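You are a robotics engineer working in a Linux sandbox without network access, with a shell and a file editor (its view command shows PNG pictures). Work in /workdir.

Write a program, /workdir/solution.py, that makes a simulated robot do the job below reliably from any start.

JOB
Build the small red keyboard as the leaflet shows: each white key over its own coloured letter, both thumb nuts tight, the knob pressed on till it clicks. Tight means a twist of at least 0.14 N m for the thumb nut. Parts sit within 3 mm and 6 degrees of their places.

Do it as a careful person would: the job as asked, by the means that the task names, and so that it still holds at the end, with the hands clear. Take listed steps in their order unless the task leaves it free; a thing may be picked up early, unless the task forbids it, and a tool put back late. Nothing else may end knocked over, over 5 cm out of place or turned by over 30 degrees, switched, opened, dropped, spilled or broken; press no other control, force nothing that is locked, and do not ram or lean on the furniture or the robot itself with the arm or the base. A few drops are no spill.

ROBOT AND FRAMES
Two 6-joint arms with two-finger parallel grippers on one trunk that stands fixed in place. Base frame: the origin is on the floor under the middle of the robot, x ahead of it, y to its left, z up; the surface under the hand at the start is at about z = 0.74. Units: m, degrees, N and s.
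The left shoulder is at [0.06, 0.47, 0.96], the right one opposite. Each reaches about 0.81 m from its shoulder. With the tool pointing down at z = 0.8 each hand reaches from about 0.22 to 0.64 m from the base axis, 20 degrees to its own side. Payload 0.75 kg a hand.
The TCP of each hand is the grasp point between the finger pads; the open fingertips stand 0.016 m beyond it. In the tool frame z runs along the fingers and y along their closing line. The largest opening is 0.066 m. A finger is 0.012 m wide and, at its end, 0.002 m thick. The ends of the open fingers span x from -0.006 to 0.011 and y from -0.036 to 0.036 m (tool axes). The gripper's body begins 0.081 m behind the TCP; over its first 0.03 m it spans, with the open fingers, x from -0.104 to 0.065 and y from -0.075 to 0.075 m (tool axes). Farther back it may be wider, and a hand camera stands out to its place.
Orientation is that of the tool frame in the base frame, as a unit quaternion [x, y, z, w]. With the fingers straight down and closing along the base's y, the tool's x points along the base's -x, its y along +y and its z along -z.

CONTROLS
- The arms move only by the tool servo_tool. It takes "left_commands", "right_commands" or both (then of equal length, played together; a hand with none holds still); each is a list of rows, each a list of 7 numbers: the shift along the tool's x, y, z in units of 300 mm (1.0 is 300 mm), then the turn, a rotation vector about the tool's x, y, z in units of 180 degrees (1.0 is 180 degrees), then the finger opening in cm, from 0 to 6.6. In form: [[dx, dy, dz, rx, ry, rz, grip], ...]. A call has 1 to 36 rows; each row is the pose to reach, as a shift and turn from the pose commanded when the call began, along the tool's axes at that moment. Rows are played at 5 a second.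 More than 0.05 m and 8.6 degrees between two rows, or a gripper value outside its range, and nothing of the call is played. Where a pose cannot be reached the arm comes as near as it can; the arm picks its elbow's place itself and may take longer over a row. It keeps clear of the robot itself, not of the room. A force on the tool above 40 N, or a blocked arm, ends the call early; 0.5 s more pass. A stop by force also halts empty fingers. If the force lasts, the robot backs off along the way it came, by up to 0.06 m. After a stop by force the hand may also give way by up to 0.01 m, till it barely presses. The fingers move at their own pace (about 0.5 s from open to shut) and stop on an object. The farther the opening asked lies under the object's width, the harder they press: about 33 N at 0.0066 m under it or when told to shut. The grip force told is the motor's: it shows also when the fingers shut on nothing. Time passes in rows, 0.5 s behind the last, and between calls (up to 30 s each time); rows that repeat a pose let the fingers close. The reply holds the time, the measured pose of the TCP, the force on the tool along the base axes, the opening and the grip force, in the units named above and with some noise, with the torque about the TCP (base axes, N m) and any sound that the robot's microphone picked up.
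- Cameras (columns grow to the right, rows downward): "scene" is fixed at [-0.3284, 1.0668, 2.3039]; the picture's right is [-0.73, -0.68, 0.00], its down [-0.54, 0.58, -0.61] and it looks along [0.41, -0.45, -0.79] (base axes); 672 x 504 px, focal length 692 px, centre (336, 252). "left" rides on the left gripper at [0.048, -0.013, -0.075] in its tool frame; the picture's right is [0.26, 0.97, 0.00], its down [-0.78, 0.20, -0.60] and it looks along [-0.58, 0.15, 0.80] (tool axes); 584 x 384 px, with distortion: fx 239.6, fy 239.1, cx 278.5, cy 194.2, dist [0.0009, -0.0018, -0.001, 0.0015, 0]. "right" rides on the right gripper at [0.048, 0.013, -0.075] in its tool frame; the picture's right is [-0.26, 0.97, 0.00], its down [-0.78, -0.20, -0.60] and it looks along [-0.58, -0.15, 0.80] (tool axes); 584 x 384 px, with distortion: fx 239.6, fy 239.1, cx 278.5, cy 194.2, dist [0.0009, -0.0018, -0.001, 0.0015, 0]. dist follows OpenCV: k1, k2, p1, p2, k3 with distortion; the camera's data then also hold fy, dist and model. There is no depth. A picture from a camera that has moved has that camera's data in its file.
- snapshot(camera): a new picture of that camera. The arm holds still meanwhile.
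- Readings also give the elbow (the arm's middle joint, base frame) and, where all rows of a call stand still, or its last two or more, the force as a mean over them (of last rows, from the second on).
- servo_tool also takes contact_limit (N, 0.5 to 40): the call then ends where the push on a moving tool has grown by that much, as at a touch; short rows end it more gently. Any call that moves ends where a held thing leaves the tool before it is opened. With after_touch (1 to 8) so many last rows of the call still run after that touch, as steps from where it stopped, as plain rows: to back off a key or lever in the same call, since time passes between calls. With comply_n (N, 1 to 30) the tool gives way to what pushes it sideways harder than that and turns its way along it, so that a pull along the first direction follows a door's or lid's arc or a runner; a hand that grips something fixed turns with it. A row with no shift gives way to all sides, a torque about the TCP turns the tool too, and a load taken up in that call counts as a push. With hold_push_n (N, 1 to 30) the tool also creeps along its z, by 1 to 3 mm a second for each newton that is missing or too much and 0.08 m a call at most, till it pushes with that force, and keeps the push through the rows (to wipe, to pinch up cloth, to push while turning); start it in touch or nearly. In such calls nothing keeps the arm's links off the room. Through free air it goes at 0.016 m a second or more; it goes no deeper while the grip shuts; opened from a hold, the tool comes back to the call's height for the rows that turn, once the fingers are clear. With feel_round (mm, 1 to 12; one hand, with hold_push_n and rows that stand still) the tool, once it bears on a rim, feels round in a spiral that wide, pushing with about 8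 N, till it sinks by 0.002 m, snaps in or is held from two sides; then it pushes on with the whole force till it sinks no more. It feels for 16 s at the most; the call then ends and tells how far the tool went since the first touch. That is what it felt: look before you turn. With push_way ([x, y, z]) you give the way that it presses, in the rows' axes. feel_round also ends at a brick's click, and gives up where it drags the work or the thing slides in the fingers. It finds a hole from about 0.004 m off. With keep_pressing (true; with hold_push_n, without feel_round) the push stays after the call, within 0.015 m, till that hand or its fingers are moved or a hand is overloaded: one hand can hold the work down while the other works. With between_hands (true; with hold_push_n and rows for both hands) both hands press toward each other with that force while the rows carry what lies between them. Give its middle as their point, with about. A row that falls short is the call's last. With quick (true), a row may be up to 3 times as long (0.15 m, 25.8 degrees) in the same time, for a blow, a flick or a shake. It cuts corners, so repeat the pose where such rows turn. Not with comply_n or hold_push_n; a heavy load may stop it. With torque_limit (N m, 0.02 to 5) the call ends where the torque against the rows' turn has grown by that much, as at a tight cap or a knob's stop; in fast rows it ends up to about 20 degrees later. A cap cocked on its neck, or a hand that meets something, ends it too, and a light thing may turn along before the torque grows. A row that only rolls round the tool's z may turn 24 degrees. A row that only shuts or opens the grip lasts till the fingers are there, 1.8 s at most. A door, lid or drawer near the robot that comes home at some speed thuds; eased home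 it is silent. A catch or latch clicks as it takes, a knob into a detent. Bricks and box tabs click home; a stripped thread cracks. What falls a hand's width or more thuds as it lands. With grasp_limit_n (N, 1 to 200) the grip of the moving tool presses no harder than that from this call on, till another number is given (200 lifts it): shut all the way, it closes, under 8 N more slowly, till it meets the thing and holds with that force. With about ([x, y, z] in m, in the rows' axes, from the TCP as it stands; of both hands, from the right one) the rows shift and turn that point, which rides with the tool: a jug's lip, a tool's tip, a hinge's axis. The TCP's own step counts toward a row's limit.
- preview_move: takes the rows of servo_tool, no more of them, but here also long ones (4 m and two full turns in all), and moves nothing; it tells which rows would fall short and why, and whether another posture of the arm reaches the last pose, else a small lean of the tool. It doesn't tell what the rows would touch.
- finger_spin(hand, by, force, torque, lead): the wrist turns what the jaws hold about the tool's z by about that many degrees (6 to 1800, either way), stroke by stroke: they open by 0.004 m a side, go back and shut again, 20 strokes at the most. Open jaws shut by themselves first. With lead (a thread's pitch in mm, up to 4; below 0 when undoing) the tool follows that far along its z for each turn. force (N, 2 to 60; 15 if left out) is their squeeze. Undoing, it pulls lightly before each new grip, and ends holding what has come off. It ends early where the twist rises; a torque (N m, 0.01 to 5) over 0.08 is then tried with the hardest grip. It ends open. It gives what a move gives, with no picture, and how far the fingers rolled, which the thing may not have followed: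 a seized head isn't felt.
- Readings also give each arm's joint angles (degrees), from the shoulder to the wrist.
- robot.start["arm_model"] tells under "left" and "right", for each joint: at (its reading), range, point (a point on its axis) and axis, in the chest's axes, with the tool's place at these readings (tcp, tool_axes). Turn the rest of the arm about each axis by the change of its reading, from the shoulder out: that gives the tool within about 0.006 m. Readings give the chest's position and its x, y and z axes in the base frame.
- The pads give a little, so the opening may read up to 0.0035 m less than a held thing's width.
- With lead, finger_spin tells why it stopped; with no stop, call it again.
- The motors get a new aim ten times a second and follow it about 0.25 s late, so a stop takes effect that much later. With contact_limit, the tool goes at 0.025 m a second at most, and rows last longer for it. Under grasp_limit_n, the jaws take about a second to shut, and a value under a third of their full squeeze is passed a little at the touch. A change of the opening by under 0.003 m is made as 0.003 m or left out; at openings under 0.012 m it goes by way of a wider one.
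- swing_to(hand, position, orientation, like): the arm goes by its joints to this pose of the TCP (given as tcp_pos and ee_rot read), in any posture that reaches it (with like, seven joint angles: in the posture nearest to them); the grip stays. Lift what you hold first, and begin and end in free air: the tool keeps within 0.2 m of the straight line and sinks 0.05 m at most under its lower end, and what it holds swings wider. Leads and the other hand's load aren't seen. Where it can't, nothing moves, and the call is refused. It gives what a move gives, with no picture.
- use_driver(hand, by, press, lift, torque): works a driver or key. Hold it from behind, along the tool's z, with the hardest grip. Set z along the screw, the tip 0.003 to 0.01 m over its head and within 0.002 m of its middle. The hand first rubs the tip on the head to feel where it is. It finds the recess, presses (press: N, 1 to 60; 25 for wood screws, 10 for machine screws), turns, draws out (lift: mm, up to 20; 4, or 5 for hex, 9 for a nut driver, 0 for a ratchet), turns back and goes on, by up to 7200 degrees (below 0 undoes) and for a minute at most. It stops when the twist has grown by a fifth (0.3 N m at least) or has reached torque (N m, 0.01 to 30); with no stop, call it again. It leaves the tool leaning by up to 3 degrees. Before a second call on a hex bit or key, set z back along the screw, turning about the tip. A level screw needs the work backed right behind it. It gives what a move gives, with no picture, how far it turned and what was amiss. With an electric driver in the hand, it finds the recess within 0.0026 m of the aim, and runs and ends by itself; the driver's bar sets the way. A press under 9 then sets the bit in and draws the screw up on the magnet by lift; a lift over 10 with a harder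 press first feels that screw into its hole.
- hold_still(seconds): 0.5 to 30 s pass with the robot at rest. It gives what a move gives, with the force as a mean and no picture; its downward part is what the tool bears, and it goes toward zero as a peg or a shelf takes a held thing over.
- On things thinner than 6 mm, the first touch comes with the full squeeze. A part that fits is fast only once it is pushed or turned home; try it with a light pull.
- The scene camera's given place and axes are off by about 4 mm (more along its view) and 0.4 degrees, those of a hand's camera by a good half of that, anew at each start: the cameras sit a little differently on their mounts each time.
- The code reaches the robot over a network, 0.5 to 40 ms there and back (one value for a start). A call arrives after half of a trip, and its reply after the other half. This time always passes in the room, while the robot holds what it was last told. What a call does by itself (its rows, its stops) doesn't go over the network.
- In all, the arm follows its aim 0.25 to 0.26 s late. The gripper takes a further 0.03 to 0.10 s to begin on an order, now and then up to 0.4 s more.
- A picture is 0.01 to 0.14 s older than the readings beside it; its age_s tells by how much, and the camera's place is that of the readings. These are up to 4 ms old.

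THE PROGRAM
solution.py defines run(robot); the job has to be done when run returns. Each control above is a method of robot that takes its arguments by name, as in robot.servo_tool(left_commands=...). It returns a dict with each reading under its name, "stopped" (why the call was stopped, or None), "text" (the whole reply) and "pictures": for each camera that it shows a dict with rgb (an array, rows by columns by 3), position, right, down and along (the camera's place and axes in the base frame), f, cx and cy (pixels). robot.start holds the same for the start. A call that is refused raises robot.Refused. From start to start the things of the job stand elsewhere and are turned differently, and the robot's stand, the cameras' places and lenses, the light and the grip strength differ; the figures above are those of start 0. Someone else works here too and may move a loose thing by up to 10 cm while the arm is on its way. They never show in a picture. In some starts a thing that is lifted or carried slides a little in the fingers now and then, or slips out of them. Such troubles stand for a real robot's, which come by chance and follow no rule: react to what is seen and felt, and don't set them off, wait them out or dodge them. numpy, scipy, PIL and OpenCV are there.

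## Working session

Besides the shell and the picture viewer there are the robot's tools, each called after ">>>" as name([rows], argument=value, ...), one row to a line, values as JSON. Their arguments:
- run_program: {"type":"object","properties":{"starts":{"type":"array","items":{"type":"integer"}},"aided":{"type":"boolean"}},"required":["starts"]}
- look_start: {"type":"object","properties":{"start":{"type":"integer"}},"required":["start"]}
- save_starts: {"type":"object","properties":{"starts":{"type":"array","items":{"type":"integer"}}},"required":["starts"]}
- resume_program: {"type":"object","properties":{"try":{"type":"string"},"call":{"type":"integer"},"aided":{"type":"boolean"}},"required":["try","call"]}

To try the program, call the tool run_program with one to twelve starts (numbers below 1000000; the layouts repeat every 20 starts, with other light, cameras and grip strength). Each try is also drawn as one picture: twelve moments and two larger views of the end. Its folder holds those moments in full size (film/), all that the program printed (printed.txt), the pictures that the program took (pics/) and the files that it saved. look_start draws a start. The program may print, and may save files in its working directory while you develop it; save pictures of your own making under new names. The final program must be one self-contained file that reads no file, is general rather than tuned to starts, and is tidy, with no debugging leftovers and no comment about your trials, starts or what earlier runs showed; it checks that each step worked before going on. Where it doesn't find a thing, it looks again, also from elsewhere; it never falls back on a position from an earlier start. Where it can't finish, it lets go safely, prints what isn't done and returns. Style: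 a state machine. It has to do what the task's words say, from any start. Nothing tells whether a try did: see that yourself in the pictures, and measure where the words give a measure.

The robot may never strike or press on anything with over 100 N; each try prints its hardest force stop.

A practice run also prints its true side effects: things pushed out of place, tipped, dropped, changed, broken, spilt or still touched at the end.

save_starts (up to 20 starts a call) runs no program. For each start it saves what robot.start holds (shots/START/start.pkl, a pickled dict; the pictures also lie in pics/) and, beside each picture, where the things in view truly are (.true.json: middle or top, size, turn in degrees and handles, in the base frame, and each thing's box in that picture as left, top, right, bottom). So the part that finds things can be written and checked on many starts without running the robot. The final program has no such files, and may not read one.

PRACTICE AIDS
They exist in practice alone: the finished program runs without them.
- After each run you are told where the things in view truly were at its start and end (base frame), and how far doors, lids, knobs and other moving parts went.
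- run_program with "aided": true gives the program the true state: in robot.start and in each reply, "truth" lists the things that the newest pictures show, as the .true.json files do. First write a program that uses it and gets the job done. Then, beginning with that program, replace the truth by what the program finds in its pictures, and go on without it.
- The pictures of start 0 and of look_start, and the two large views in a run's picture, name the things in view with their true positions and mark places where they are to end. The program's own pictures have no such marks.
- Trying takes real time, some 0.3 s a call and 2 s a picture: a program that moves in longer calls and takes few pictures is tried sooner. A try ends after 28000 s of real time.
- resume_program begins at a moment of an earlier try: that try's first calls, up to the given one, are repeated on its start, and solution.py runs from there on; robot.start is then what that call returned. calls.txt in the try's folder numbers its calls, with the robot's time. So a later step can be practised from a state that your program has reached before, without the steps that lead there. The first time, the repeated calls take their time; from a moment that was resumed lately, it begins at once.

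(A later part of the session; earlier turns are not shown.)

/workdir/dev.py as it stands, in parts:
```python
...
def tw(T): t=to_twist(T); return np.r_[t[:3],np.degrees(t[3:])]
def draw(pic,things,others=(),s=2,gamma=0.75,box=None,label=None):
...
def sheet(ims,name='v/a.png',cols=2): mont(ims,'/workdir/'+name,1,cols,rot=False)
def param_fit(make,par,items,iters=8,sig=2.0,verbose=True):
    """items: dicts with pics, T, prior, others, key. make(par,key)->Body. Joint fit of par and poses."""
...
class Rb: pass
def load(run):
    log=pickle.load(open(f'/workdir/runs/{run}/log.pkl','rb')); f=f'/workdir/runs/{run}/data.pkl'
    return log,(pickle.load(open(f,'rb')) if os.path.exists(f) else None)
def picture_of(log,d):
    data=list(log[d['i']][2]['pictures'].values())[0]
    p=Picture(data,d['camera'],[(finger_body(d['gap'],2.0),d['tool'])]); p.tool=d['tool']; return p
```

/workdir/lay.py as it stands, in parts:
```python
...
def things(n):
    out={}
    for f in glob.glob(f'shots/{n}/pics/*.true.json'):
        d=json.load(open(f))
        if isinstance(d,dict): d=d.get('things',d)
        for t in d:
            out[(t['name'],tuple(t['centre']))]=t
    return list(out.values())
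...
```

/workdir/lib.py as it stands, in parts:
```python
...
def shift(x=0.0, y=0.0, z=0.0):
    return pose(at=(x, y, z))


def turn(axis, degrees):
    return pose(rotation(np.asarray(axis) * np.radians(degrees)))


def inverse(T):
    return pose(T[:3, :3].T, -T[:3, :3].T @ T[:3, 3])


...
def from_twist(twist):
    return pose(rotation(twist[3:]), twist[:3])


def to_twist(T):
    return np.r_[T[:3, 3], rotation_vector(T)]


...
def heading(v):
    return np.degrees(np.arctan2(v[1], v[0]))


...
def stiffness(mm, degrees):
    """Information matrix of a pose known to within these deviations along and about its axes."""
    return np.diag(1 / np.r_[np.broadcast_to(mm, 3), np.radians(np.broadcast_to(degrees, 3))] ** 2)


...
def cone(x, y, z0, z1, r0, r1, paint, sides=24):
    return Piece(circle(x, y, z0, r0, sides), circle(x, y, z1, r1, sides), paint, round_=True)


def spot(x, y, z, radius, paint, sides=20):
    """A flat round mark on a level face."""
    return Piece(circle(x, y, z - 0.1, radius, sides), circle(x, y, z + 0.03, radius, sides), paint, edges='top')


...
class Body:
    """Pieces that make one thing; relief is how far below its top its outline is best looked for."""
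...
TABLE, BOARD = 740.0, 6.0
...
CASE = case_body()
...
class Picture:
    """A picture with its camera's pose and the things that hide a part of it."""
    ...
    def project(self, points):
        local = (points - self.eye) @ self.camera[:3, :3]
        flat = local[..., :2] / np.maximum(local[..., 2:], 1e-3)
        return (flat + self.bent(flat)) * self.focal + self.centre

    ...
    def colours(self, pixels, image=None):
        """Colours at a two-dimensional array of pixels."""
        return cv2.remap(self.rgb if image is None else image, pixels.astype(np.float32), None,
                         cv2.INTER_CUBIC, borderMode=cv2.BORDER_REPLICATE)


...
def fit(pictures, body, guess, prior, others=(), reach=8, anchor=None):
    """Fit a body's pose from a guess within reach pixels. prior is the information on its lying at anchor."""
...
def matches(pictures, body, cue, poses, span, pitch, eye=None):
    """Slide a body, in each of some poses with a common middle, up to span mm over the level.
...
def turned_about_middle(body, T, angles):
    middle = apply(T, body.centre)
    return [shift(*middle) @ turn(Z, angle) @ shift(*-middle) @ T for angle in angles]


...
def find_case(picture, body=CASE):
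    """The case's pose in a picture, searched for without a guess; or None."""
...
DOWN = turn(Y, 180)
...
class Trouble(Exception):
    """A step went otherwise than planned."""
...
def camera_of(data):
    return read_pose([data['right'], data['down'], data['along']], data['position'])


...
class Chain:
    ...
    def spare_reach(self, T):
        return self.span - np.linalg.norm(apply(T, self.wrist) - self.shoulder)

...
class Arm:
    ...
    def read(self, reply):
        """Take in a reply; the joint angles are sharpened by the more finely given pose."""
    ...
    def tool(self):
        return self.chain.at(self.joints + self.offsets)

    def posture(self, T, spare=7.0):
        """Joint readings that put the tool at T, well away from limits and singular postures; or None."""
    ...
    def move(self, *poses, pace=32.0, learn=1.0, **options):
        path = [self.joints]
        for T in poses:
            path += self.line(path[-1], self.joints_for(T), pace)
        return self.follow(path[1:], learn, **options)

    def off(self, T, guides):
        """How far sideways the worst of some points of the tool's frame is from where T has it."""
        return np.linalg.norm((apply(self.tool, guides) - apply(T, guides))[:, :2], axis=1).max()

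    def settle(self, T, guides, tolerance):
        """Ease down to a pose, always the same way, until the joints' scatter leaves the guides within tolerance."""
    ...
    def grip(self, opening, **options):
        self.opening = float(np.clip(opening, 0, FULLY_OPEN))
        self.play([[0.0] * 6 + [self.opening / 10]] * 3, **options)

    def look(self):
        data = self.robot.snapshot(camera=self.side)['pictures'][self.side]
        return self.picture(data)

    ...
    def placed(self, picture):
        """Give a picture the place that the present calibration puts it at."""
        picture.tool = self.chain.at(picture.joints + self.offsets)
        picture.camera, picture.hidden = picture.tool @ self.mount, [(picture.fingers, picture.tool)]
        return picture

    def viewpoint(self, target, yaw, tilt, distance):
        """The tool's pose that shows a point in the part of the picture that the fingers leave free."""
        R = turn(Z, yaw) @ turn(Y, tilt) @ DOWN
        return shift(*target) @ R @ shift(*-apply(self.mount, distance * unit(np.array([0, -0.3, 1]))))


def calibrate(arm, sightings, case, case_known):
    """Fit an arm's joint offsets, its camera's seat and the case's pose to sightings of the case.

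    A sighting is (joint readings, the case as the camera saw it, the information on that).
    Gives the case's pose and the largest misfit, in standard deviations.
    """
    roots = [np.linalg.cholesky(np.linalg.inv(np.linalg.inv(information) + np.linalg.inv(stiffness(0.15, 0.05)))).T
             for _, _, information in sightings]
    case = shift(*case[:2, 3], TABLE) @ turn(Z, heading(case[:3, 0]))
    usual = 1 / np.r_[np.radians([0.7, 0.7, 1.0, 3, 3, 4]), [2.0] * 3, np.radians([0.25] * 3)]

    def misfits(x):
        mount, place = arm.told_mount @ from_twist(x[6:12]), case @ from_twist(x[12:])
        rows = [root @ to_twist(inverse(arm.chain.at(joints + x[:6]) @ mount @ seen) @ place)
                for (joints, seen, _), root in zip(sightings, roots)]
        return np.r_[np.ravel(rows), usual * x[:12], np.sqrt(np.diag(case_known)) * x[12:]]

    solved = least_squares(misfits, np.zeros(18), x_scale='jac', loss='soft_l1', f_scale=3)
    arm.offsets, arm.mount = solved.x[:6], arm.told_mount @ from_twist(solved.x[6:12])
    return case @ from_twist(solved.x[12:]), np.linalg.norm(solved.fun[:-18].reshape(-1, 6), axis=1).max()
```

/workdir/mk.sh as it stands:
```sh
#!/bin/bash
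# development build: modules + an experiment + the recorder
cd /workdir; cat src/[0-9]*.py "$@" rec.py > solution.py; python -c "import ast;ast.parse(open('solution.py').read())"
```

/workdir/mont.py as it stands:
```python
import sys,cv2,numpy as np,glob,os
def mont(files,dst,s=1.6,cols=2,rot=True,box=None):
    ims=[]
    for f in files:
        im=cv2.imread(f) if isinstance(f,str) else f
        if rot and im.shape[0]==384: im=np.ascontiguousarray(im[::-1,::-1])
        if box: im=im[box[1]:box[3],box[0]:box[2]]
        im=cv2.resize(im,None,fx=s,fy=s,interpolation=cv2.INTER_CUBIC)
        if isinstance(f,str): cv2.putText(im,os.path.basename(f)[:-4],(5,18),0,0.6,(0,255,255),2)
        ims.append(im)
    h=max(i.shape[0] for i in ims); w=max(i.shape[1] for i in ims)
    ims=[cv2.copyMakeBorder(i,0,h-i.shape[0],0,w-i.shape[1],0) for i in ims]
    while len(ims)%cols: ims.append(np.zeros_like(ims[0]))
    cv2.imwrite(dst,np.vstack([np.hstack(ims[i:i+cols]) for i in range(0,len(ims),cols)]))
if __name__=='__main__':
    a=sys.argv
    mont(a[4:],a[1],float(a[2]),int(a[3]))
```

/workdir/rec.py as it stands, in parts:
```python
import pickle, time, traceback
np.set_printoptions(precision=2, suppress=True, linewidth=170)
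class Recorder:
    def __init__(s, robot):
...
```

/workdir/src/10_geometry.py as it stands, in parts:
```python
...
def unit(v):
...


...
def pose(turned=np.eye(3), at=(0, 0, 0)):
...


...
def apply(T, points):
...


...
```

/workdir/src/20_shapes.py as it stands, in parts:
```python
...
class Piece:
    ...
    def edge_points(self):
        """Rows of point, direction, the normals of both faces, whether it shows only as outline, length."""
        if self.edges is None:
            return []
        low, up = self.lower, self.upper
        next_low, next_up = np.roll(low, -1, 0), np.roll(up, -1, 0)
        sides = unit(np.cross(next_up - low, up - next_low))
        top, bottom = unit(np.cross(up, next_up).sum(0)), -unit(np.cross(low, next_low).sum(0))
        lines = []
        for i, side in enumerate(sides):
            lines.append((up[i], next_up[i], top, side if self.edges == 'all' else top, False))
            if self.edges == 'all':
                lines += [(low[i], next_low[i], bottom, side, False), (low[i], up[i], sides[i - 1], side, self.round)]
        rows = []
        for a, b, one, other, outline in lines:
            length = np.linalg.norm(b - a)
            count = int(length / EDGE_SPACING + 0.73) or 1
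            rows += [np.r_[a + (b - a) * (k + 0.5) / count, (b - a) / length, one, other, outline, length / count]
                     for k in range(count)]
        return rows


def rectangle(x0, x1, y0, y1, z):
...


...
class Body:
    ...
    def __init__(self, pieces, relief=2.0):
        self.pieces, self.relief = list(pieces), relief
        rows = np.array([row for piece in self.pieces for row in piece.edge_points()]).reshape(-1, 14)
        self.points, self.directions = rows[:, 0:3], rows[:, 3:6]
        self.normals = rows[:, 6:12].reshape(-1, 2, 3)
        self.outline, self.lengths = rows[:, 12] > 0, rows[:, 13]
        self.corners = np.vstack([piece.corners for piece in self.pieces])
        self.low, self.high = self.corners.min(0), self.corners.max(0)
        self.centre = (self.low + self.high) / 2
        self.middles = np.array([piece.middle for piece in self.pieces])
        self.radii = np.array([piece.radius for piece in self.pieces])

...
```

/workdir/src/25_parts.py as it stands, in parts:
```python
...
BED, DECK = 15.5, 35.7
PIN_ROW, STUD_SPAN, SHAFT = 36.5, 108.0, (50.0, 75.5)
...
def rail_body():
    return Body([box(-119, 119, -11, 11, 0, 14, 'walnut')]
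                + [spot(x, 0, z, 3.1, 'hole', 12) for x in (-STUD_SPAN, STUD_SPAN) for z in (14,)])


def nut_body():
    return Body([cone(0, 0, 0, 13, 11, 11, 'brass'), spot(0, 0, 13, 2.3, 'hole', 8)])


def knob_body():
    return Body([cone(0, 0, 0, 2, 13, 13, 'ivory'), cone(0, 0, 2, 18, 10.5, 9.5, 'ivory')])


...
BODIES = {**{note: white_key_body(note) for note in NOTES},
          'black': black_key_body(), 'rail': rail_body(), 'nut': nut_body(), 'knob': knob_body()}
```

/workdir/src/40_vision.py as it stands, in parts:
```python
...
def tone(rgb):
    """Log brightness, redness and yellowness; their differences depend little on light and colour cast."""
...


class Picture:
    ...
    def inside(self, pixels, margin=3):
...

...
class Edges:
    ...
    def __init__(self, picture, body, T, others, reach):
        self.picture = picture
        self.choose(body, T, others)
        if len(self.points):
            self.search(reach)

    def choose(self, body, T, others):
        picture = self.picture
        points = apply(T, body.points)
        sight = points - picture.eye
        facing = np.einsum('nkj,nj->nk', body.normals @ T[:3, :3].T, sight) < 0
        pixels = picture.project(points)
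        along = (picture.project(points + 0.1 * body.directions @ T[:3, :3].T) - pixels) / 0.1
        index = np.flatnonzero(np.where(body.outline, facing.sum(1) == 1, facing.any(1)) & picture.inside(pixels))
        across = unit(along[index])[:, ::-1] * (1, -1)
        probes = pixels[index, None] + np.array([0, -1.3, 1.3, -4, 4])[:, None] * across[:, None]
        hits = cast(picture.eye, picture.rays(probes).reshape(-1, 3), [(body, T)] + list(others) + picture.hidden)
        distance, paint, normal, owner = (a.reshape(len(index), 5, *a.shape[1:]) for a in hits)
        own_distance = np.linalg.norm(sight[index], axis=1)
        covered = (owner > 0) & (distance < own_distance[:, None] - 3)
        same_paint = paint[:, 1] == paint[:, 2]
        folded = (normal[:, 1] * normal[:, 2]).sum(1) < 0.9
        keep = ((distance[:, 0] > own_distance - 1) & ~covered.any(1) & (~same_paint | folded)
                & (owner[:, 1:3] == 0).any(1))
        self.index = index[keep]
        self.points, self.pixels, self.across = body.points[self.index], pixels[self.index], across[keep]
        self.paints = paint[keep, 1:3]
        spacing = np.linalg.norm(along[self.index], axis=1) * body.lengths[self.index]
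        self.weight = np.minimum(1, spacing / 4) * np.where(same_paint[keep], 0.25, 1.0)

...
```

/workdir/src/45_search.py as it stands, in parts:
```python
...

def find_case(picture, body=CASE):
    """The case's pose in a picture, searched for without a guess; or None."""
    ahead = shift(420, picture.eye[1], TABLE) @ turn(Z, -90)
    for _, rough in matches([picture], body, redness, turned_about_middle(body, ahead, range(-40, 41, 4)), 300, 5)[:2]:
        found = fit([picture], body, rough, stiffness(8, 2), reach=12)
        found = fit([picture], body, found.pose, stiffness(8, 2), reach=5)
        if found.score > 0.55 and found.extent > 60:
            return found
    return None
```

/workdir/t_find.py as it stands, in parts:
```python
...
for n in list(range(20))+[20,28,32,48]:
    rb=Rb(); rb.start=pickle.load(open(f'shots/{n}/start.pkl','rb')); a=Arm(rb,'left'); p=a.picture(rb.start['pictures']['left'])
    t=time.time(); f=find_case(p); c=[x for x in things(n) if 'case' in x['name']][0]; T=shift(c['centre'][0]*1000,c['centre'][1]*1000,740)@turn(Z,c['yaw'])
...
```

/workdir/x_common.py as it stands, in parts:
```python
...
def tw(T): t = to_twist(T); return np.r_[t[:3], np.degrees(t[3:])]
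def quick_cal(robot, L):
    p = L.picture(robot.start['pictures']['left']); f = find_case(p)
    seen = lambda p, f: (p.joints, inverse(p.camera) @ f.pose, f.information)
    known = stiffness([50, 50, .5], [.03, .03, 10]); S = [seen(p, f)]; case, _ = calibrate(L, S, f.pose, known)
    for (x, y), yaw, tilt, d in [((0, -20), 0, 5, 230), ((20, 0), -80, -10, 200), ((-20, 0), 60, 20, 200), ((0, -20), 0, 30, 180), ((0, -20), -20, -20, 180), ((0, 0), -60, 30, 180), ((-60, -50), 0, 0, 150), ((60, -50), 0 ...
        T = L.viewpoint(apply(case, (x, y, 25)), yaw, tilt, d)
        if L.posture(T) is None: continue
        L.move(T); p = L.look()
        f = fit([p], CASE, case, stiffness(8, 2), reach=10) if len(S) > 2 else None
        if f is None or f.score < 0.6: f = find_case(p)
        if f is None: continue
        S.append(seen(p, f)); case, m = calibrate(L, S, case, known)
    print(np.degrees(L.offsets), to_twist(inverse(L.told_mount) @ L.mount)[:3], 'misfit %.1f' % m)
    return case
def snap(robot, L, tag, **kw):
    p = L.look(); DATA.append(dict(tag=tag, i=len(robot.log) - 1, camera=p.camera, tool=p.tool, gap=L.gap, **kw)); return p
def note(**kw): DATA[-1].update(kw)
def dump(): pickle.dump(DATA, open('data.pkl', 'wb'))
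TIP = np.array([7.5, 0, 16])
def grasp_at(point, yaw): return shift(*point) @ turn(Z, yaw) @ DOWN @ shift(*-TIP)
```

View /workdir/v/a.png

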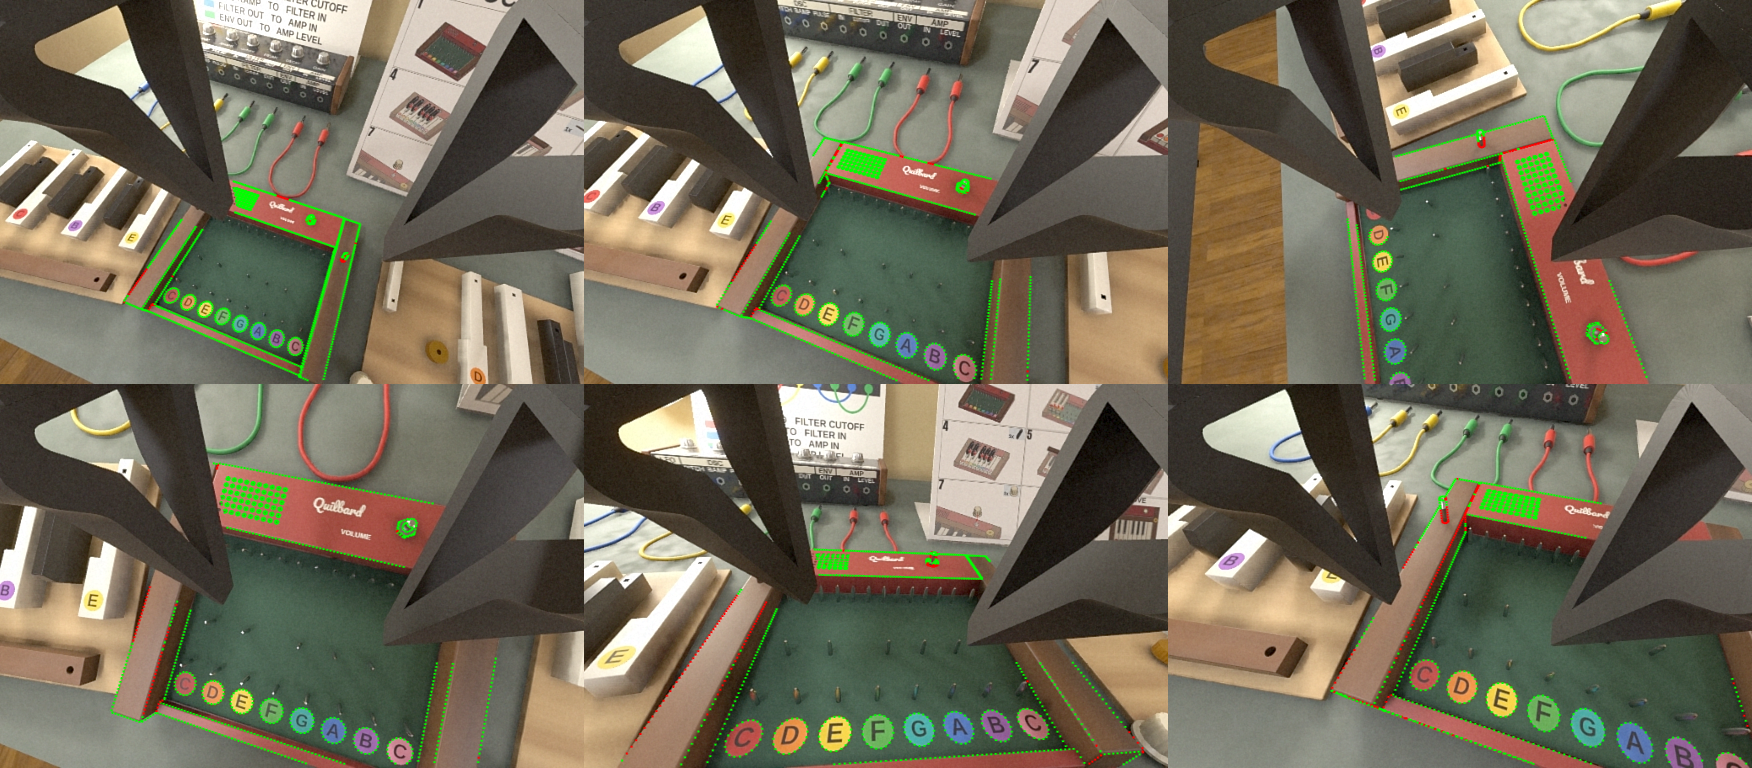

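View /workdir/v/b.png

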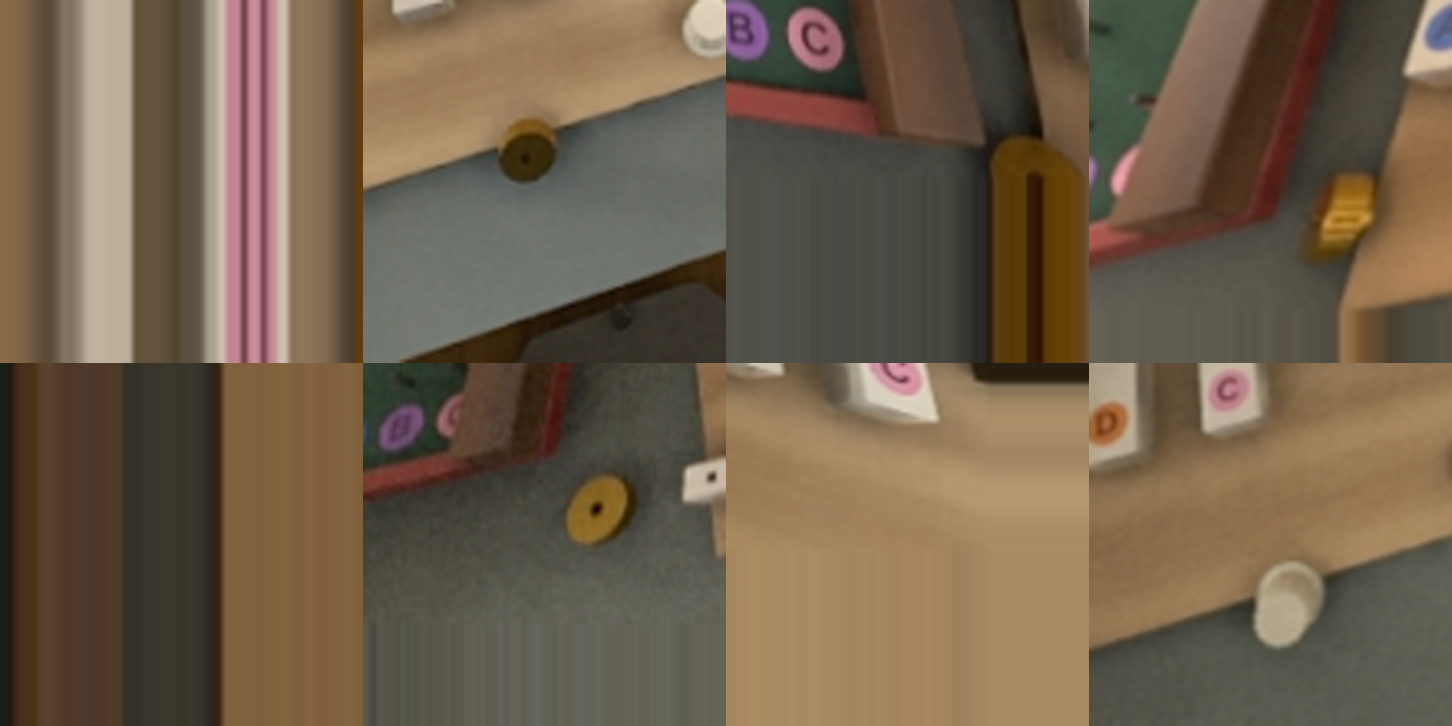

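```bash
cd /workdir && cat >> rec.py <<'E'
import sys, types
def share_module():
    mod = types.ModuleType(__name__); mod.__dict__.update(globals()); sys.modules[__name__] = mod
def save(robot, **kw):
    share_module(); n = len(robot.log) - 1; pickle.dump(kw, open(f'state_{n}.pkl', 'wb')); print('saved at call', n)
def restore(robot, path):
    share_module(); s = pickle.load(open('/workdir/runs/' + path, 'rb'))
    for a in s['arms']: a.robot = robot
    return s
E
echo "sys.modules['<run_path>']=sys.modules['lib']" >> dev.py
cat > src/55_calibration.py <<'E'
def calibrate(arms, sightings, case):
    """Fit the arms' joint offsets, their cameras' seats and the case's pose to (arm, picture, fit) sightings.

    Gives the case's pose and each sighting's misfit, in standard deviations.
    """
    floor = np.linalg.inv(stiffness(0.15, 0.12))
    roots = [np.linalg.cholesky(np.linalg.inv(np.linalg.inv(found.information) + floor)).T for _, _, found in sightings]
    case = shift(*case[:2, 3], TABLE) @ turn(Z, heading(case[:3, 0]))
    usual = np.r_[np.radians([1.5, 0.7, 1.0, 3, 3, 4]), [2.0] * 3, np.radians([0.25] * 3)]
    usual = np.r_[np.tile(usual, len(arms)), 50, 50, 0.5, np.radians([0.03, 0.03, 10])]

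    def take(x):
        for arm, own in zip(arms, x[:-6].reshape(-1, 12)):
            arm.offsets, arm.mount = own[:6], arm.told_mount @ from_twist(own[6:])
        return case @ from_twist(x[-6:])

    def misfits(x):
        place = take(x)
        rows = [root @ to_twist(inverse(arm.placed(picture).camera @ found.seen) @ place)
                for (arm, picture, found), root in zip(sightings, roots)]
        return np.r_[np.ravel(rows), x / usual]

    solved = least_squares(misfits, 0 * usual, x_scale=usual, loss='soft_l1', f_scale=3)
    sizes = np.linalg.norm(misfits(solved.x)[:-len(usual)].reshape(-1, 6), axis=1)
    return take(solved.x), sizes


E
python - <<'E'
from dev import *
log,D=load('014_start10'); ims=[]
def nut(p,k): return Body([cone(0,0,p['c'],p['h'],p['r'],p['r'],'brass'),spot(0,0,p['h'],p['b'],'hole',12)])
P=[picture_of(log,d) for d in D if d['tag']=='nut']
it=[dict(pics=P,T=shift(294.5,43,746.5),prior=stiffness([3,3,.3],[.3,.3,.1]),key=0)]; par=param_fit(nut,dict(c=4,h=13,r=11,b=2.4),it,iters=10)
def knob(p,k): return Body([cone(0,0,0,1.2,p['R'],p['R'],'ivory'),cone(0,0,1.2,p['s'],p['R']-.1,p['r0'],'ivory'),cone(0,0,p['s'],p['h'],p['r0'],p['r1'],'ivory')])
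P=[picture_of(log,d) for d in D if d['tag']=='knob']
it=[dict(pics=P,T=shift(320.2,102.7,746.5),prior=stiffness([3,3,.3],[.3,.3,.1]),key=0)]; par=param_fit(knob,dict(s=3,R=12.8,h=20,r0=10.5,r1=9.2),it,iters=10); print(it[0]['T'][:3,3])
E
```

```text
c=4.02(0.47) h=13.04(0.35) r=11.37(0.06) b=2.54(0.09)
scores [0.71]
s=1.43(0.33) R=12.67(0.09) h=19.50(0.35) r0=12.85(0.05) r1=9.17(0.08)
scores [0.81]
[320.13 102.8  747.07]
```

```bash
cd /workdir && python - <<'E'
from dev import *
ims=[]
for n in range(20):
    st=pickle.load(open(f'shots/{n}/start.pkl','rb')); d=st['pictures']['scene']; p=Picture(d,camera_of(d))
    xs=np.arange(800,180,-2.6); ys=np.arange(850,-420,-2.6); g=np.stack([*np.meshgrid(xs,ys,indexing='ij'),np.full((len(xs),len(ys)),743.)],-1)
    im=p.colours(p.project(g)); im=np.ascontiguousarray((((im/np.percentile(im,97)).clip(0,1)**.7)*255).astype('u1')[...,::-1])
    for x in (300,500,600,700):
        r=int((800-x)/2.6); im[r,::6]=(0,255,255)
    im[::6,int(850/2.6)]=(0,255,255); cv2.putText(im,str(n),(5,230),0,.7,(0,255,255),2); ims.append(im)
sheet(ims,cols=4)
E
```

```text
(no output)
```

View /workdir/v/a.png

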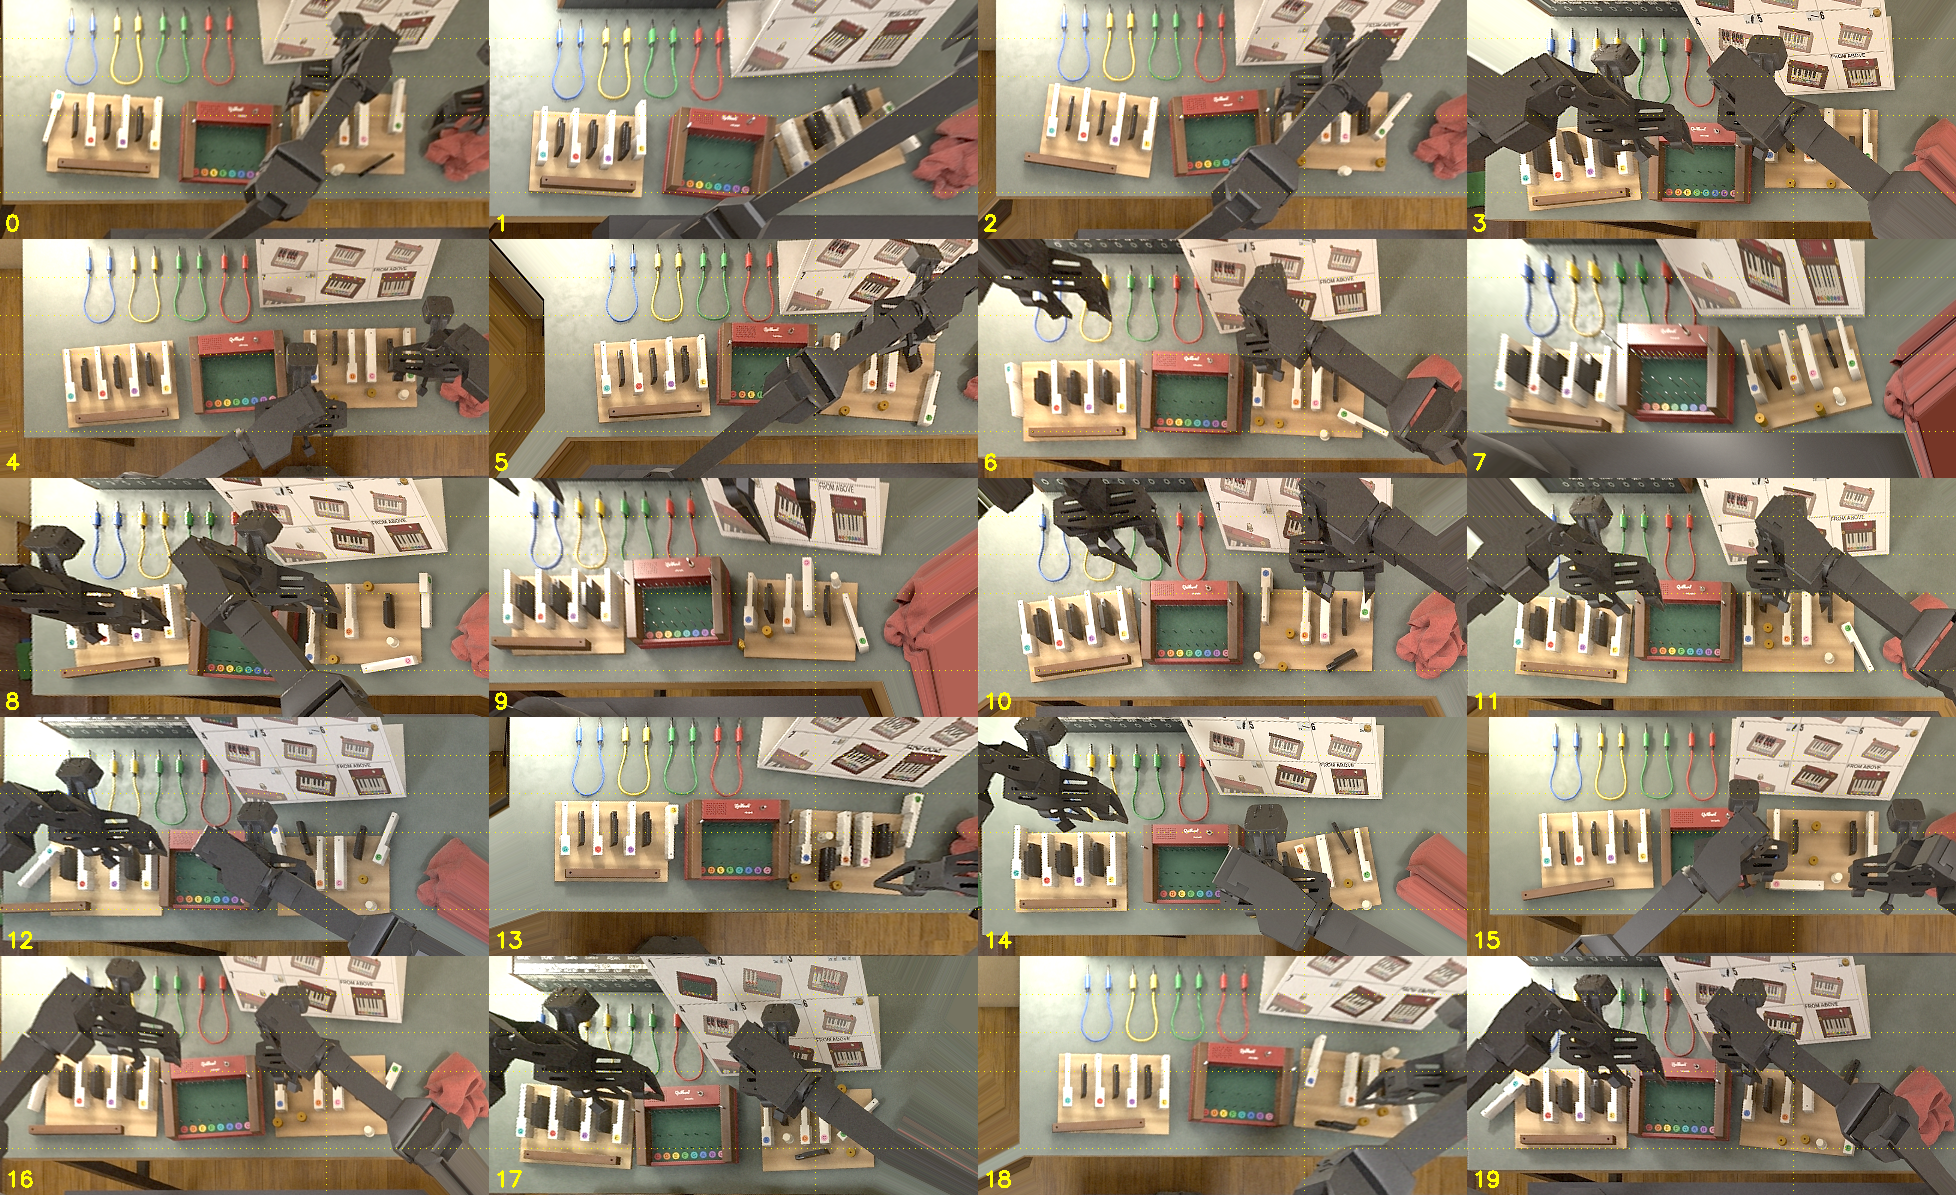

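```bash
cd /workdir && cat > t_cal2.py <<'E'
from dev import *
log,D=load(sys.argv[1]); rb=Rb(); rb.start=log[0][2]; L=Arm(rb,'left'); P=[L.picture(rb.start['pictures']['left'])]
for name,kw,rep in log[1:20]:
    if name=='snapshot':
        P.append(L.picture(rep['pictures']['left']))
    elif 'left_commands' in kw: L.read(rep)
P=P[:9]; case=find_case(P[0]).pose; case=shift(*case[:2,3],740)@turn(Z,heading(case[:3,0])); ims=[]
for p in [P[2],P[6],P[8]]:
    m=matches([p],CASE,redness,turned_about_middle(CASE,case,range(-12,13,3)),70,3,p.eye)
    f=fit([p],CASE,m[0][1],stiffness(10,3),reach=14); f2=fit([p],CASE,f.pose,stiffness(8,2),reach=6)
    print([(round(s,2),tw(inverse(case)@T)[[0,1,5]]) for s,T in m[:2]],f.score,f2.score,tw(inverse(case)@f2.pose))
    ims+=[draw(p,[(CASE,m[0][1])],s=1),draw(p,[(CASE,f2.pose)],s=1)]
sheet(ims,cols=2)
E
python t_cal2.py 014_start10
```

```text
[(np.float64(0.72), array([ 10.06, -14.31,  -6.  ]))] 0.6073117891160719 0.6196166445984272 [  9.74 -16.16  -0.06   1.54   1.61  -5.37]
[(np.float64(0.7), array([15.39, -4.9 , -3.  ]))] 0.4493302515852258 0.45537017742147545 [17.61 -2.63 -0.74  0.37 -2.78 -2.37]
[(np.float64(0.66), array([27.15, -1.05, -3.  ]))] 0.5583521128351228 0.5608805836706391 [27.35 -2.94  4.73  1.86 -1.6  -2.94]
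```

View /workdir/v/a.png

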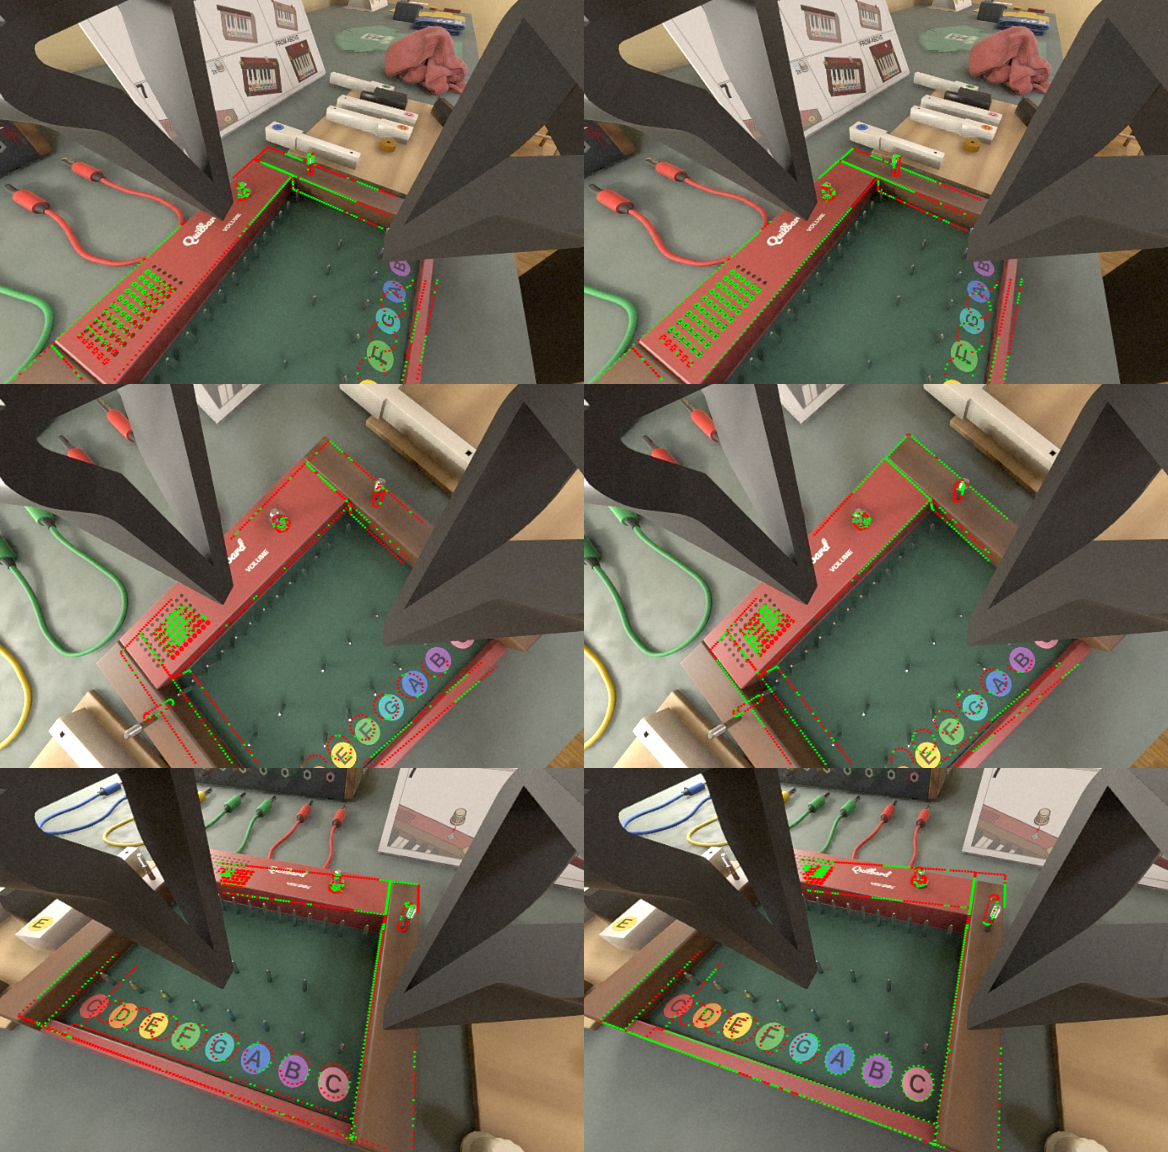

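```bash
cd /workdir && python - <<'E'
import re
def sub(f,a,b,n=1):
    s=open(f).read(); assert a in s,(f,a); open(f,'w').write(s.replace(a,b,n))
sub('src/20_shapes.py',"whether it shows only as outline, length.","whether it shows only as outline, length, size.")
sub('src/20_shapes.py',"""np.r_[a + (b - a) * (k + 0.5) / count, (b - a) / length, one, other, outline, length / count]
                     for k""","""np.r_[a + (b - a) * (k + 0.5) / count, (b - a) / length, one, other, outline, length / count,
                           self.radius] for k""")
sub('src/20_shapes.py',"reshape(-1, 14)","reshape(-1, 15)")
sub('src/20_shapes.py',"self.outline, self.lengths = rows[:, 12] > 0, rows[:, 13]","self.outline, self.lengths, self.tiny = rows[:, 12] > 0, rows[:, 13], rows[:, 14] < 2")
sub('src/40_vision.py',"self.choose(body, T, others)\n","self.choose(body, T, others, with_details=reach <= 4)\n")
sub('src/40_vision.py',"def choose(self, body, T, others):","def choose(self, body, T, others, with_details):")
sub('src/40_vision.py',"index = np.flatnonzero(np.where(body.outline, facing.sum(1) == 1, facing.any(1)) & picture.inside(pixels))",
"showing = np.where(body.outline, facing.sum(1) == 1, facing.any(1)) & (with_details | ~body.tiny)\n        index = np.flatnonzero(showing & picture.inside(pixels))")
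sub('src/25_parts.py',"return Body([cone(0, 0, 0, 13, 11, 11, 'brass'), spot(0, 0, 13, 2.3, 'hole', 8)])","return Body([cone(0, 0, 0, 4, 6, 6, 'brass', 12), cone(0, 0, 4, 13, 11.2, 11.2, 'brass'), spot(0, 0, 13, 2.5, 'hole', 12)])")
sub('src/25_parts.py',"return Body([cone(0, 0, 0, 2, 13, 13, 'ivory'), cone(0, 0, 2, 18, 10.5, 9.5, 'ivory')])","return Body([cone(0, 0, 0, 1.2, 12.7, 12.7, 'ivory'), cone(0, 0, 1.2, 20, 10.3, 9.2, 'ivory')])")
sub('src/25_parts.py',"[spot(x, 0, z, 3.1, 'hole', 12) for x in (-STUD_SPAN, STUD_SPAN) for z in (14,)]","[spot(x, 0, 14, 3.1, 'hole', 12) for x in (-STUD_SPAN, STUD_SPAN)]")
s=open('src/45_search.py').read(); s=s[:s.index('def find_case')]+'''def find_case(picture, guess, span, angles, scene=()):
    """The case in a picture, searched for up to span mm and some angles from a guess; or None."""
    poses = turned_about_middle(CASE, guess, angles)
    roughs = [T for _, T in matches([picture], CASE, redness, poses, span, 4)[:2]]
    fits = [fit([picture], CASE, T, stiffness(10, 3), scene, reach=14) for T in [guess] + roughs]
    best = max(fits, key=lambda found: found.score * min(found.extent, 100))
    best = fit([picture], CASE, best.pose, stiffness(8, 2), scene, reach=5)
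    return best if best.score > 0.6 and best.extent > 60 else None


'''; open('src/45_search.py','w').write(s)
sub('src/55_calibration.py',"to (arm, picture, fit) sightings.\n\n    Gives","to sightings of the case.\n\n    A sighting is (arm, picture, the case's pose seen from the camera, the information on that).\n    Gives")
sub('src/55_calibration.py',"np.linalg.inv(found.information) + floor)).T for _, _, found in sightings]","np.linalg.inv(sighting[3]) + floor)).T for sighting in sightings]")
sub('src/55_calibration.py',"camera @ found.seen) @ place)\n                for (arm, picture, found), root","camera @ seen) @ place)\n                for (arm, picture, seen, _), root")
E
cat > src/60_bench.py <<'E'
# ---------------------------------------------------------------------------
# The bench: what is known to lie where, and how the hands get about over it.
# ---------------------------------------------------------------------------

TRAVEL_HEIGHT = 855.0
TIP = np.array([7.5, 0, 16])
PALM = np.array(rectangle(-104, 65, -75, 75, -81) + rectangle(-104, 65, -75, 75, -140) + rectangle(25, 65, -35, 35, -60), float)


class Thing:
    def __init__(self, kind, T):
        self.kind, self.body, self.pose, self.fitted = kind, BODIES[kind], T, False

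    @property
    def middle(self):
        return apply(self.pose, self.body.centre)


class Bench:
    def __init__(self, robot):
        self.robot = robot
        self.left, self.right = self.arms = Arm(robot, 'left'), Arm(robot, 'right')
        self.case = shift(420, self.left.tool[1, 3], TABLE) @ turn(Z, -90)
        self.things, self.boards = [], []

    def scene(self, without=None):
        return [(thing.body, thing.pose) for thing in self.things if thing is not without] + [(CASE, self.case)]

    def overreach(self, T):
        """How far the palm gets into the room behind the kit, where the leaflet leans."""
        points = apply(T, PALM)
        return max(0.0, (points[:, 0] - self.case[0, 3] - 120 - 0.3 * (points[:, 2] - TABLE)).max())

    def park(self, arm):
        side = np.sign(arm.chain.shoulder[1])
        if side * arm.tool[1, 3] < 380:
            self.rise(arm)
            arm.move(shift(340, 430 * side, 950) @ DOWN)

    def over(self, arm, T):
        """The pose at travel height over another, drawn in as far as the arm's reach asks."""
        T = shift(z=max(0.0, TRAVEL_HEIGHT - T[2, 3])) @ T
        return shift(*unit(T[:3, 3] - arm.chain.shoulder) * min(0.0, 1.2 * (arm.chain.spare_reach(T) - 6))) @ T

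    def rise(self, arm):
        if arm.tool[2, 3] < TRAVEL_HEIGHT - 15:
            arm.move(self.over(arm, arm.tool), pace=15)

    def travel(self, arm, T):
        """Go to a pose by way of the travel height, with the other arm out of the way."""
        other = self.right if arm is self.left else self.left
        if abs(T[1, 3] - other.tool[1, 3]) < 450:
            self.park(other)
        self.rise(arm)
        return arm.move(self.over(arm, T), T)

    def view(self, arm, target, yaw=0.0, tilt=0.0, distance=180.0):
        """The viewpoint on a target that is nearest to the wished one and safe to reach; or None."""
        changes = product(range(-180, 180, 20), range(-50, 31, 10), (1, 1.25, 1.5))
        for more_yaw, more_tilt, farther in sorted(changes, key=lambda c: abs(c[0]) / 30 + abs(c[1]) / 10 + 6 * c[2]):
            T = arm.viewpoint(target, yaw + more_yaw, tilt + more_tilt, distance * farther)
            if T[2, 3] > 835 and -50 < tilt + more_tilt < 35 and not self.overreach(T) and arm.posture(T) is not None:
                return T
        return None

    def look_at(self, arm, target, *wish):
        """A list of the picture of a target, empty if the arm cannot get one."""
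        T = self.view(arm, target, *wish)
        if T is None:
            return []
        self.travel(arm, T)
        return [arm.look()]

    def measure_arms(self):
        """Find the case and calibrate both arms on it."""
        wishes = [(self.left, (0, -20), 0, 5, 260), (self.left, (0, -20), 30, 15, 230), (self.left, (-20, 0), 65, 20, 200),
                  (self.left, (0, -20), 0, 30, 190), (self.left, (0, -20), -20, -20, 190), (self.left, (20, 0), -80, -10, 200),
                  (self.left, (0, 0), -60, 30, 190), (self.left, (-50, -40), 0, 0, 160), (self.left, (50, -40), 0, 0, 160),
                  (self.right, (40, -20), 60, -20, 340), (self.right, (40, -20), 100, -20, 320),
                  (self.right, (70, -30), 70, -40, 260), (self.right, (70, -30), 20, -10, 340)]
        sightings = []
        for arm, point, *wish in wishes:
            for picture in self.look_at(arm, apply(self.case, (*point, 25)), *wish):
                search = (60, range(-9, 10, 3)) if sightings else (300, range(-40, 41, 4))
                found = find_case(picture, self.case, *search)
                if found:
                    sightings.append((arm, picture, inverse(picture.camera) @ found.pose, found.information))
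                    self.case, misfits = calibrate(self.arms, sightings, self.case if sightings[1:] else found.pose)
                    if misfits[-1] > 8:
                        sightings.pop()
                        self.case, misfits = calibrate(self.arms, sightings, self.case)
                log('cal', arm.side, found and '%.2f %d' % (found.score, found.extent), found and misfits.max().round(1), len(sightings))
        log([np.degrees(a.offsets) for a in self.arms], self.case[:3, 3], heading(self.case[:3, 0]))
        seen_by = [sighting[0] for sighting in sightings]
        if seen_by.count(self.left) < 5 or self.right not in seen_by:
            raise Trouble('the case was not seen often enough')


E
sed -i '1i from itertools import product\n' src/10_geometry.py
python - <<'E'
s=open('/workdir/x_common.py').read(); a=s.index('def quick_cal'); b=s.index('def snap'); s=s[:a]+s[b:]; s=s.replace("TIP = np.array([7.5, 0, 16])\n",""); open('/workdir/x_common.py','w').write(s)
E
cat >> rec.py <<'E'
def log(*a): print(*a)
E
cat > x_nut1.py <<'E'
def main(robot):
    B = Bench(robot); L, R = B.arms; B.measure_arms(); case = B.case; B.park(R)
    tr = {tuple(t['centre']): t for name, kw, r in robot.log for t in r.get('truth') or []}.values()
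    c = [t for t in tr if 'case' in t['name']][0]; C = shift(c['centre'][0] * 1000, c['centre'][1] * 1000, 740) @ turn(Z, c['yaw']); G = case @ inverse(C)
    t = [t for t in tr if 'rail' in t['name']][0]; T = G @ shift(t['centre'][0] * 1000, t['centre'][1] * 1000, 746) @ turn(Z, (t['yaw'] + 180) % 180 - 180)
    try:
        kind = 'rail'; body = BODIES[kind]; g, width, seat, holes, touch, rel = grasp_at((-23, 0, 5), 180), 22, shift(0, PIN_ROW, DECK), [(-108, 0, 0), (108, 0, 0)], 23.5, 1
        L.move(L.viewpoint(apply(T, body.centre), heading(T[:3, 1]) - 90, 0, 170))
        p = snap(robot, L, 'see', kind=kind); f = fit([p], body, T, stiffness([4, 4, .7], [.5, .5, 2]), [], 8); T = f.pose; note(T=T, score=f.score)
        L.opening = width + 16; n = len(robot.log)
        L.move(shift(z=35) @ T @ g); L.settle(shift(z=12) @ T @ g, [TIP], 1.2); L.move(T @ g, pace=4, learn=0); e = tw(inverse(T @ g) @ L.tool); L.grip(0); print(len(robot.log) - n, e)
        L.move(shift(z=860 - L.tool[2, 3]) @ L.tool, pace=15); held = inverse(g)
        goal = lambda h: case @ shift(z=h) @ seat @ inverse(held)
        L.move(goal(touch + 50), goal(touch + 22), pace=22); p = snap(robot, L, 'hover', kind=kind)
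        f = fit([p], body, p.tool @ held, stiffness(1.5, 1), [(CASE, case)], 4); held = inverse(p.tool) @ f.pose
        fc = fit([p], CASE, case, stiffness([1.5, 1.5, .3], [.05, .05, .4]), [(body, f.pose)], 4); note(T=f.pose, score=f.score, case=fc.pose, placed=[]); print(tw(g @ held), tw(inverse(case) @ fc.pose))
        n = len(robot.log); guides = apply(held, holes); L.settle(goal(touch + 4), guides, .6); print(len(robot.log) - n, L.off(goal(0), guides))
        L.move(goal(touch - 4), pace=2, learn=0); print(L.off(goal(0), guides)); L.move(goal(1), pace=4, learn=0)
        L.grip(width + 8); L.move(shift(z=50) @ L.tool, pace=12); L.opening = 66
        B.things.append(Thing('rail', case @ seat))
        for tag, at in (('knob', (326, 115, 746)), ('nut', (304, 54, 746))):
            P = []
            for yaw, tilt, d in ((0, 0, 170), (-120, -10, 150), (-60, -60, 150)):
                V = L.viewpoint(apply(G, at), yaw, tilt, d)
                if L.posture(V) is None or V[2, 3] < 790: continue
                L.move(shift(z=40) @ V, V); P.append(snap(robot, L, tag))
            cue = (lambda c: np.log(c[..., 2] + 12)) if tag == 'knob' else (lambda c: tone(c)[..., 2])
            m = matches(P, BODIES[tag], cue, [shift(*apply(G, at))], 30, 1.0); f = fit(P, BODIES[tag], m[0][1], stiffness([3, 3, .3], [.3, .3, .1]), reach=5)
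            print(tag, f.pose[:3, 3], f.score); B.things.append(Thing(tag, f.pose)); B.rise(L)
        L.move(shift(330, 150, 880) @ DOWN)
        B.robot = robot; save(robot, arms=B.arms, B=B)
    finally: dump()
E
./mk.sh x_common.py x_nut1.py
```

```text
(no output)
```

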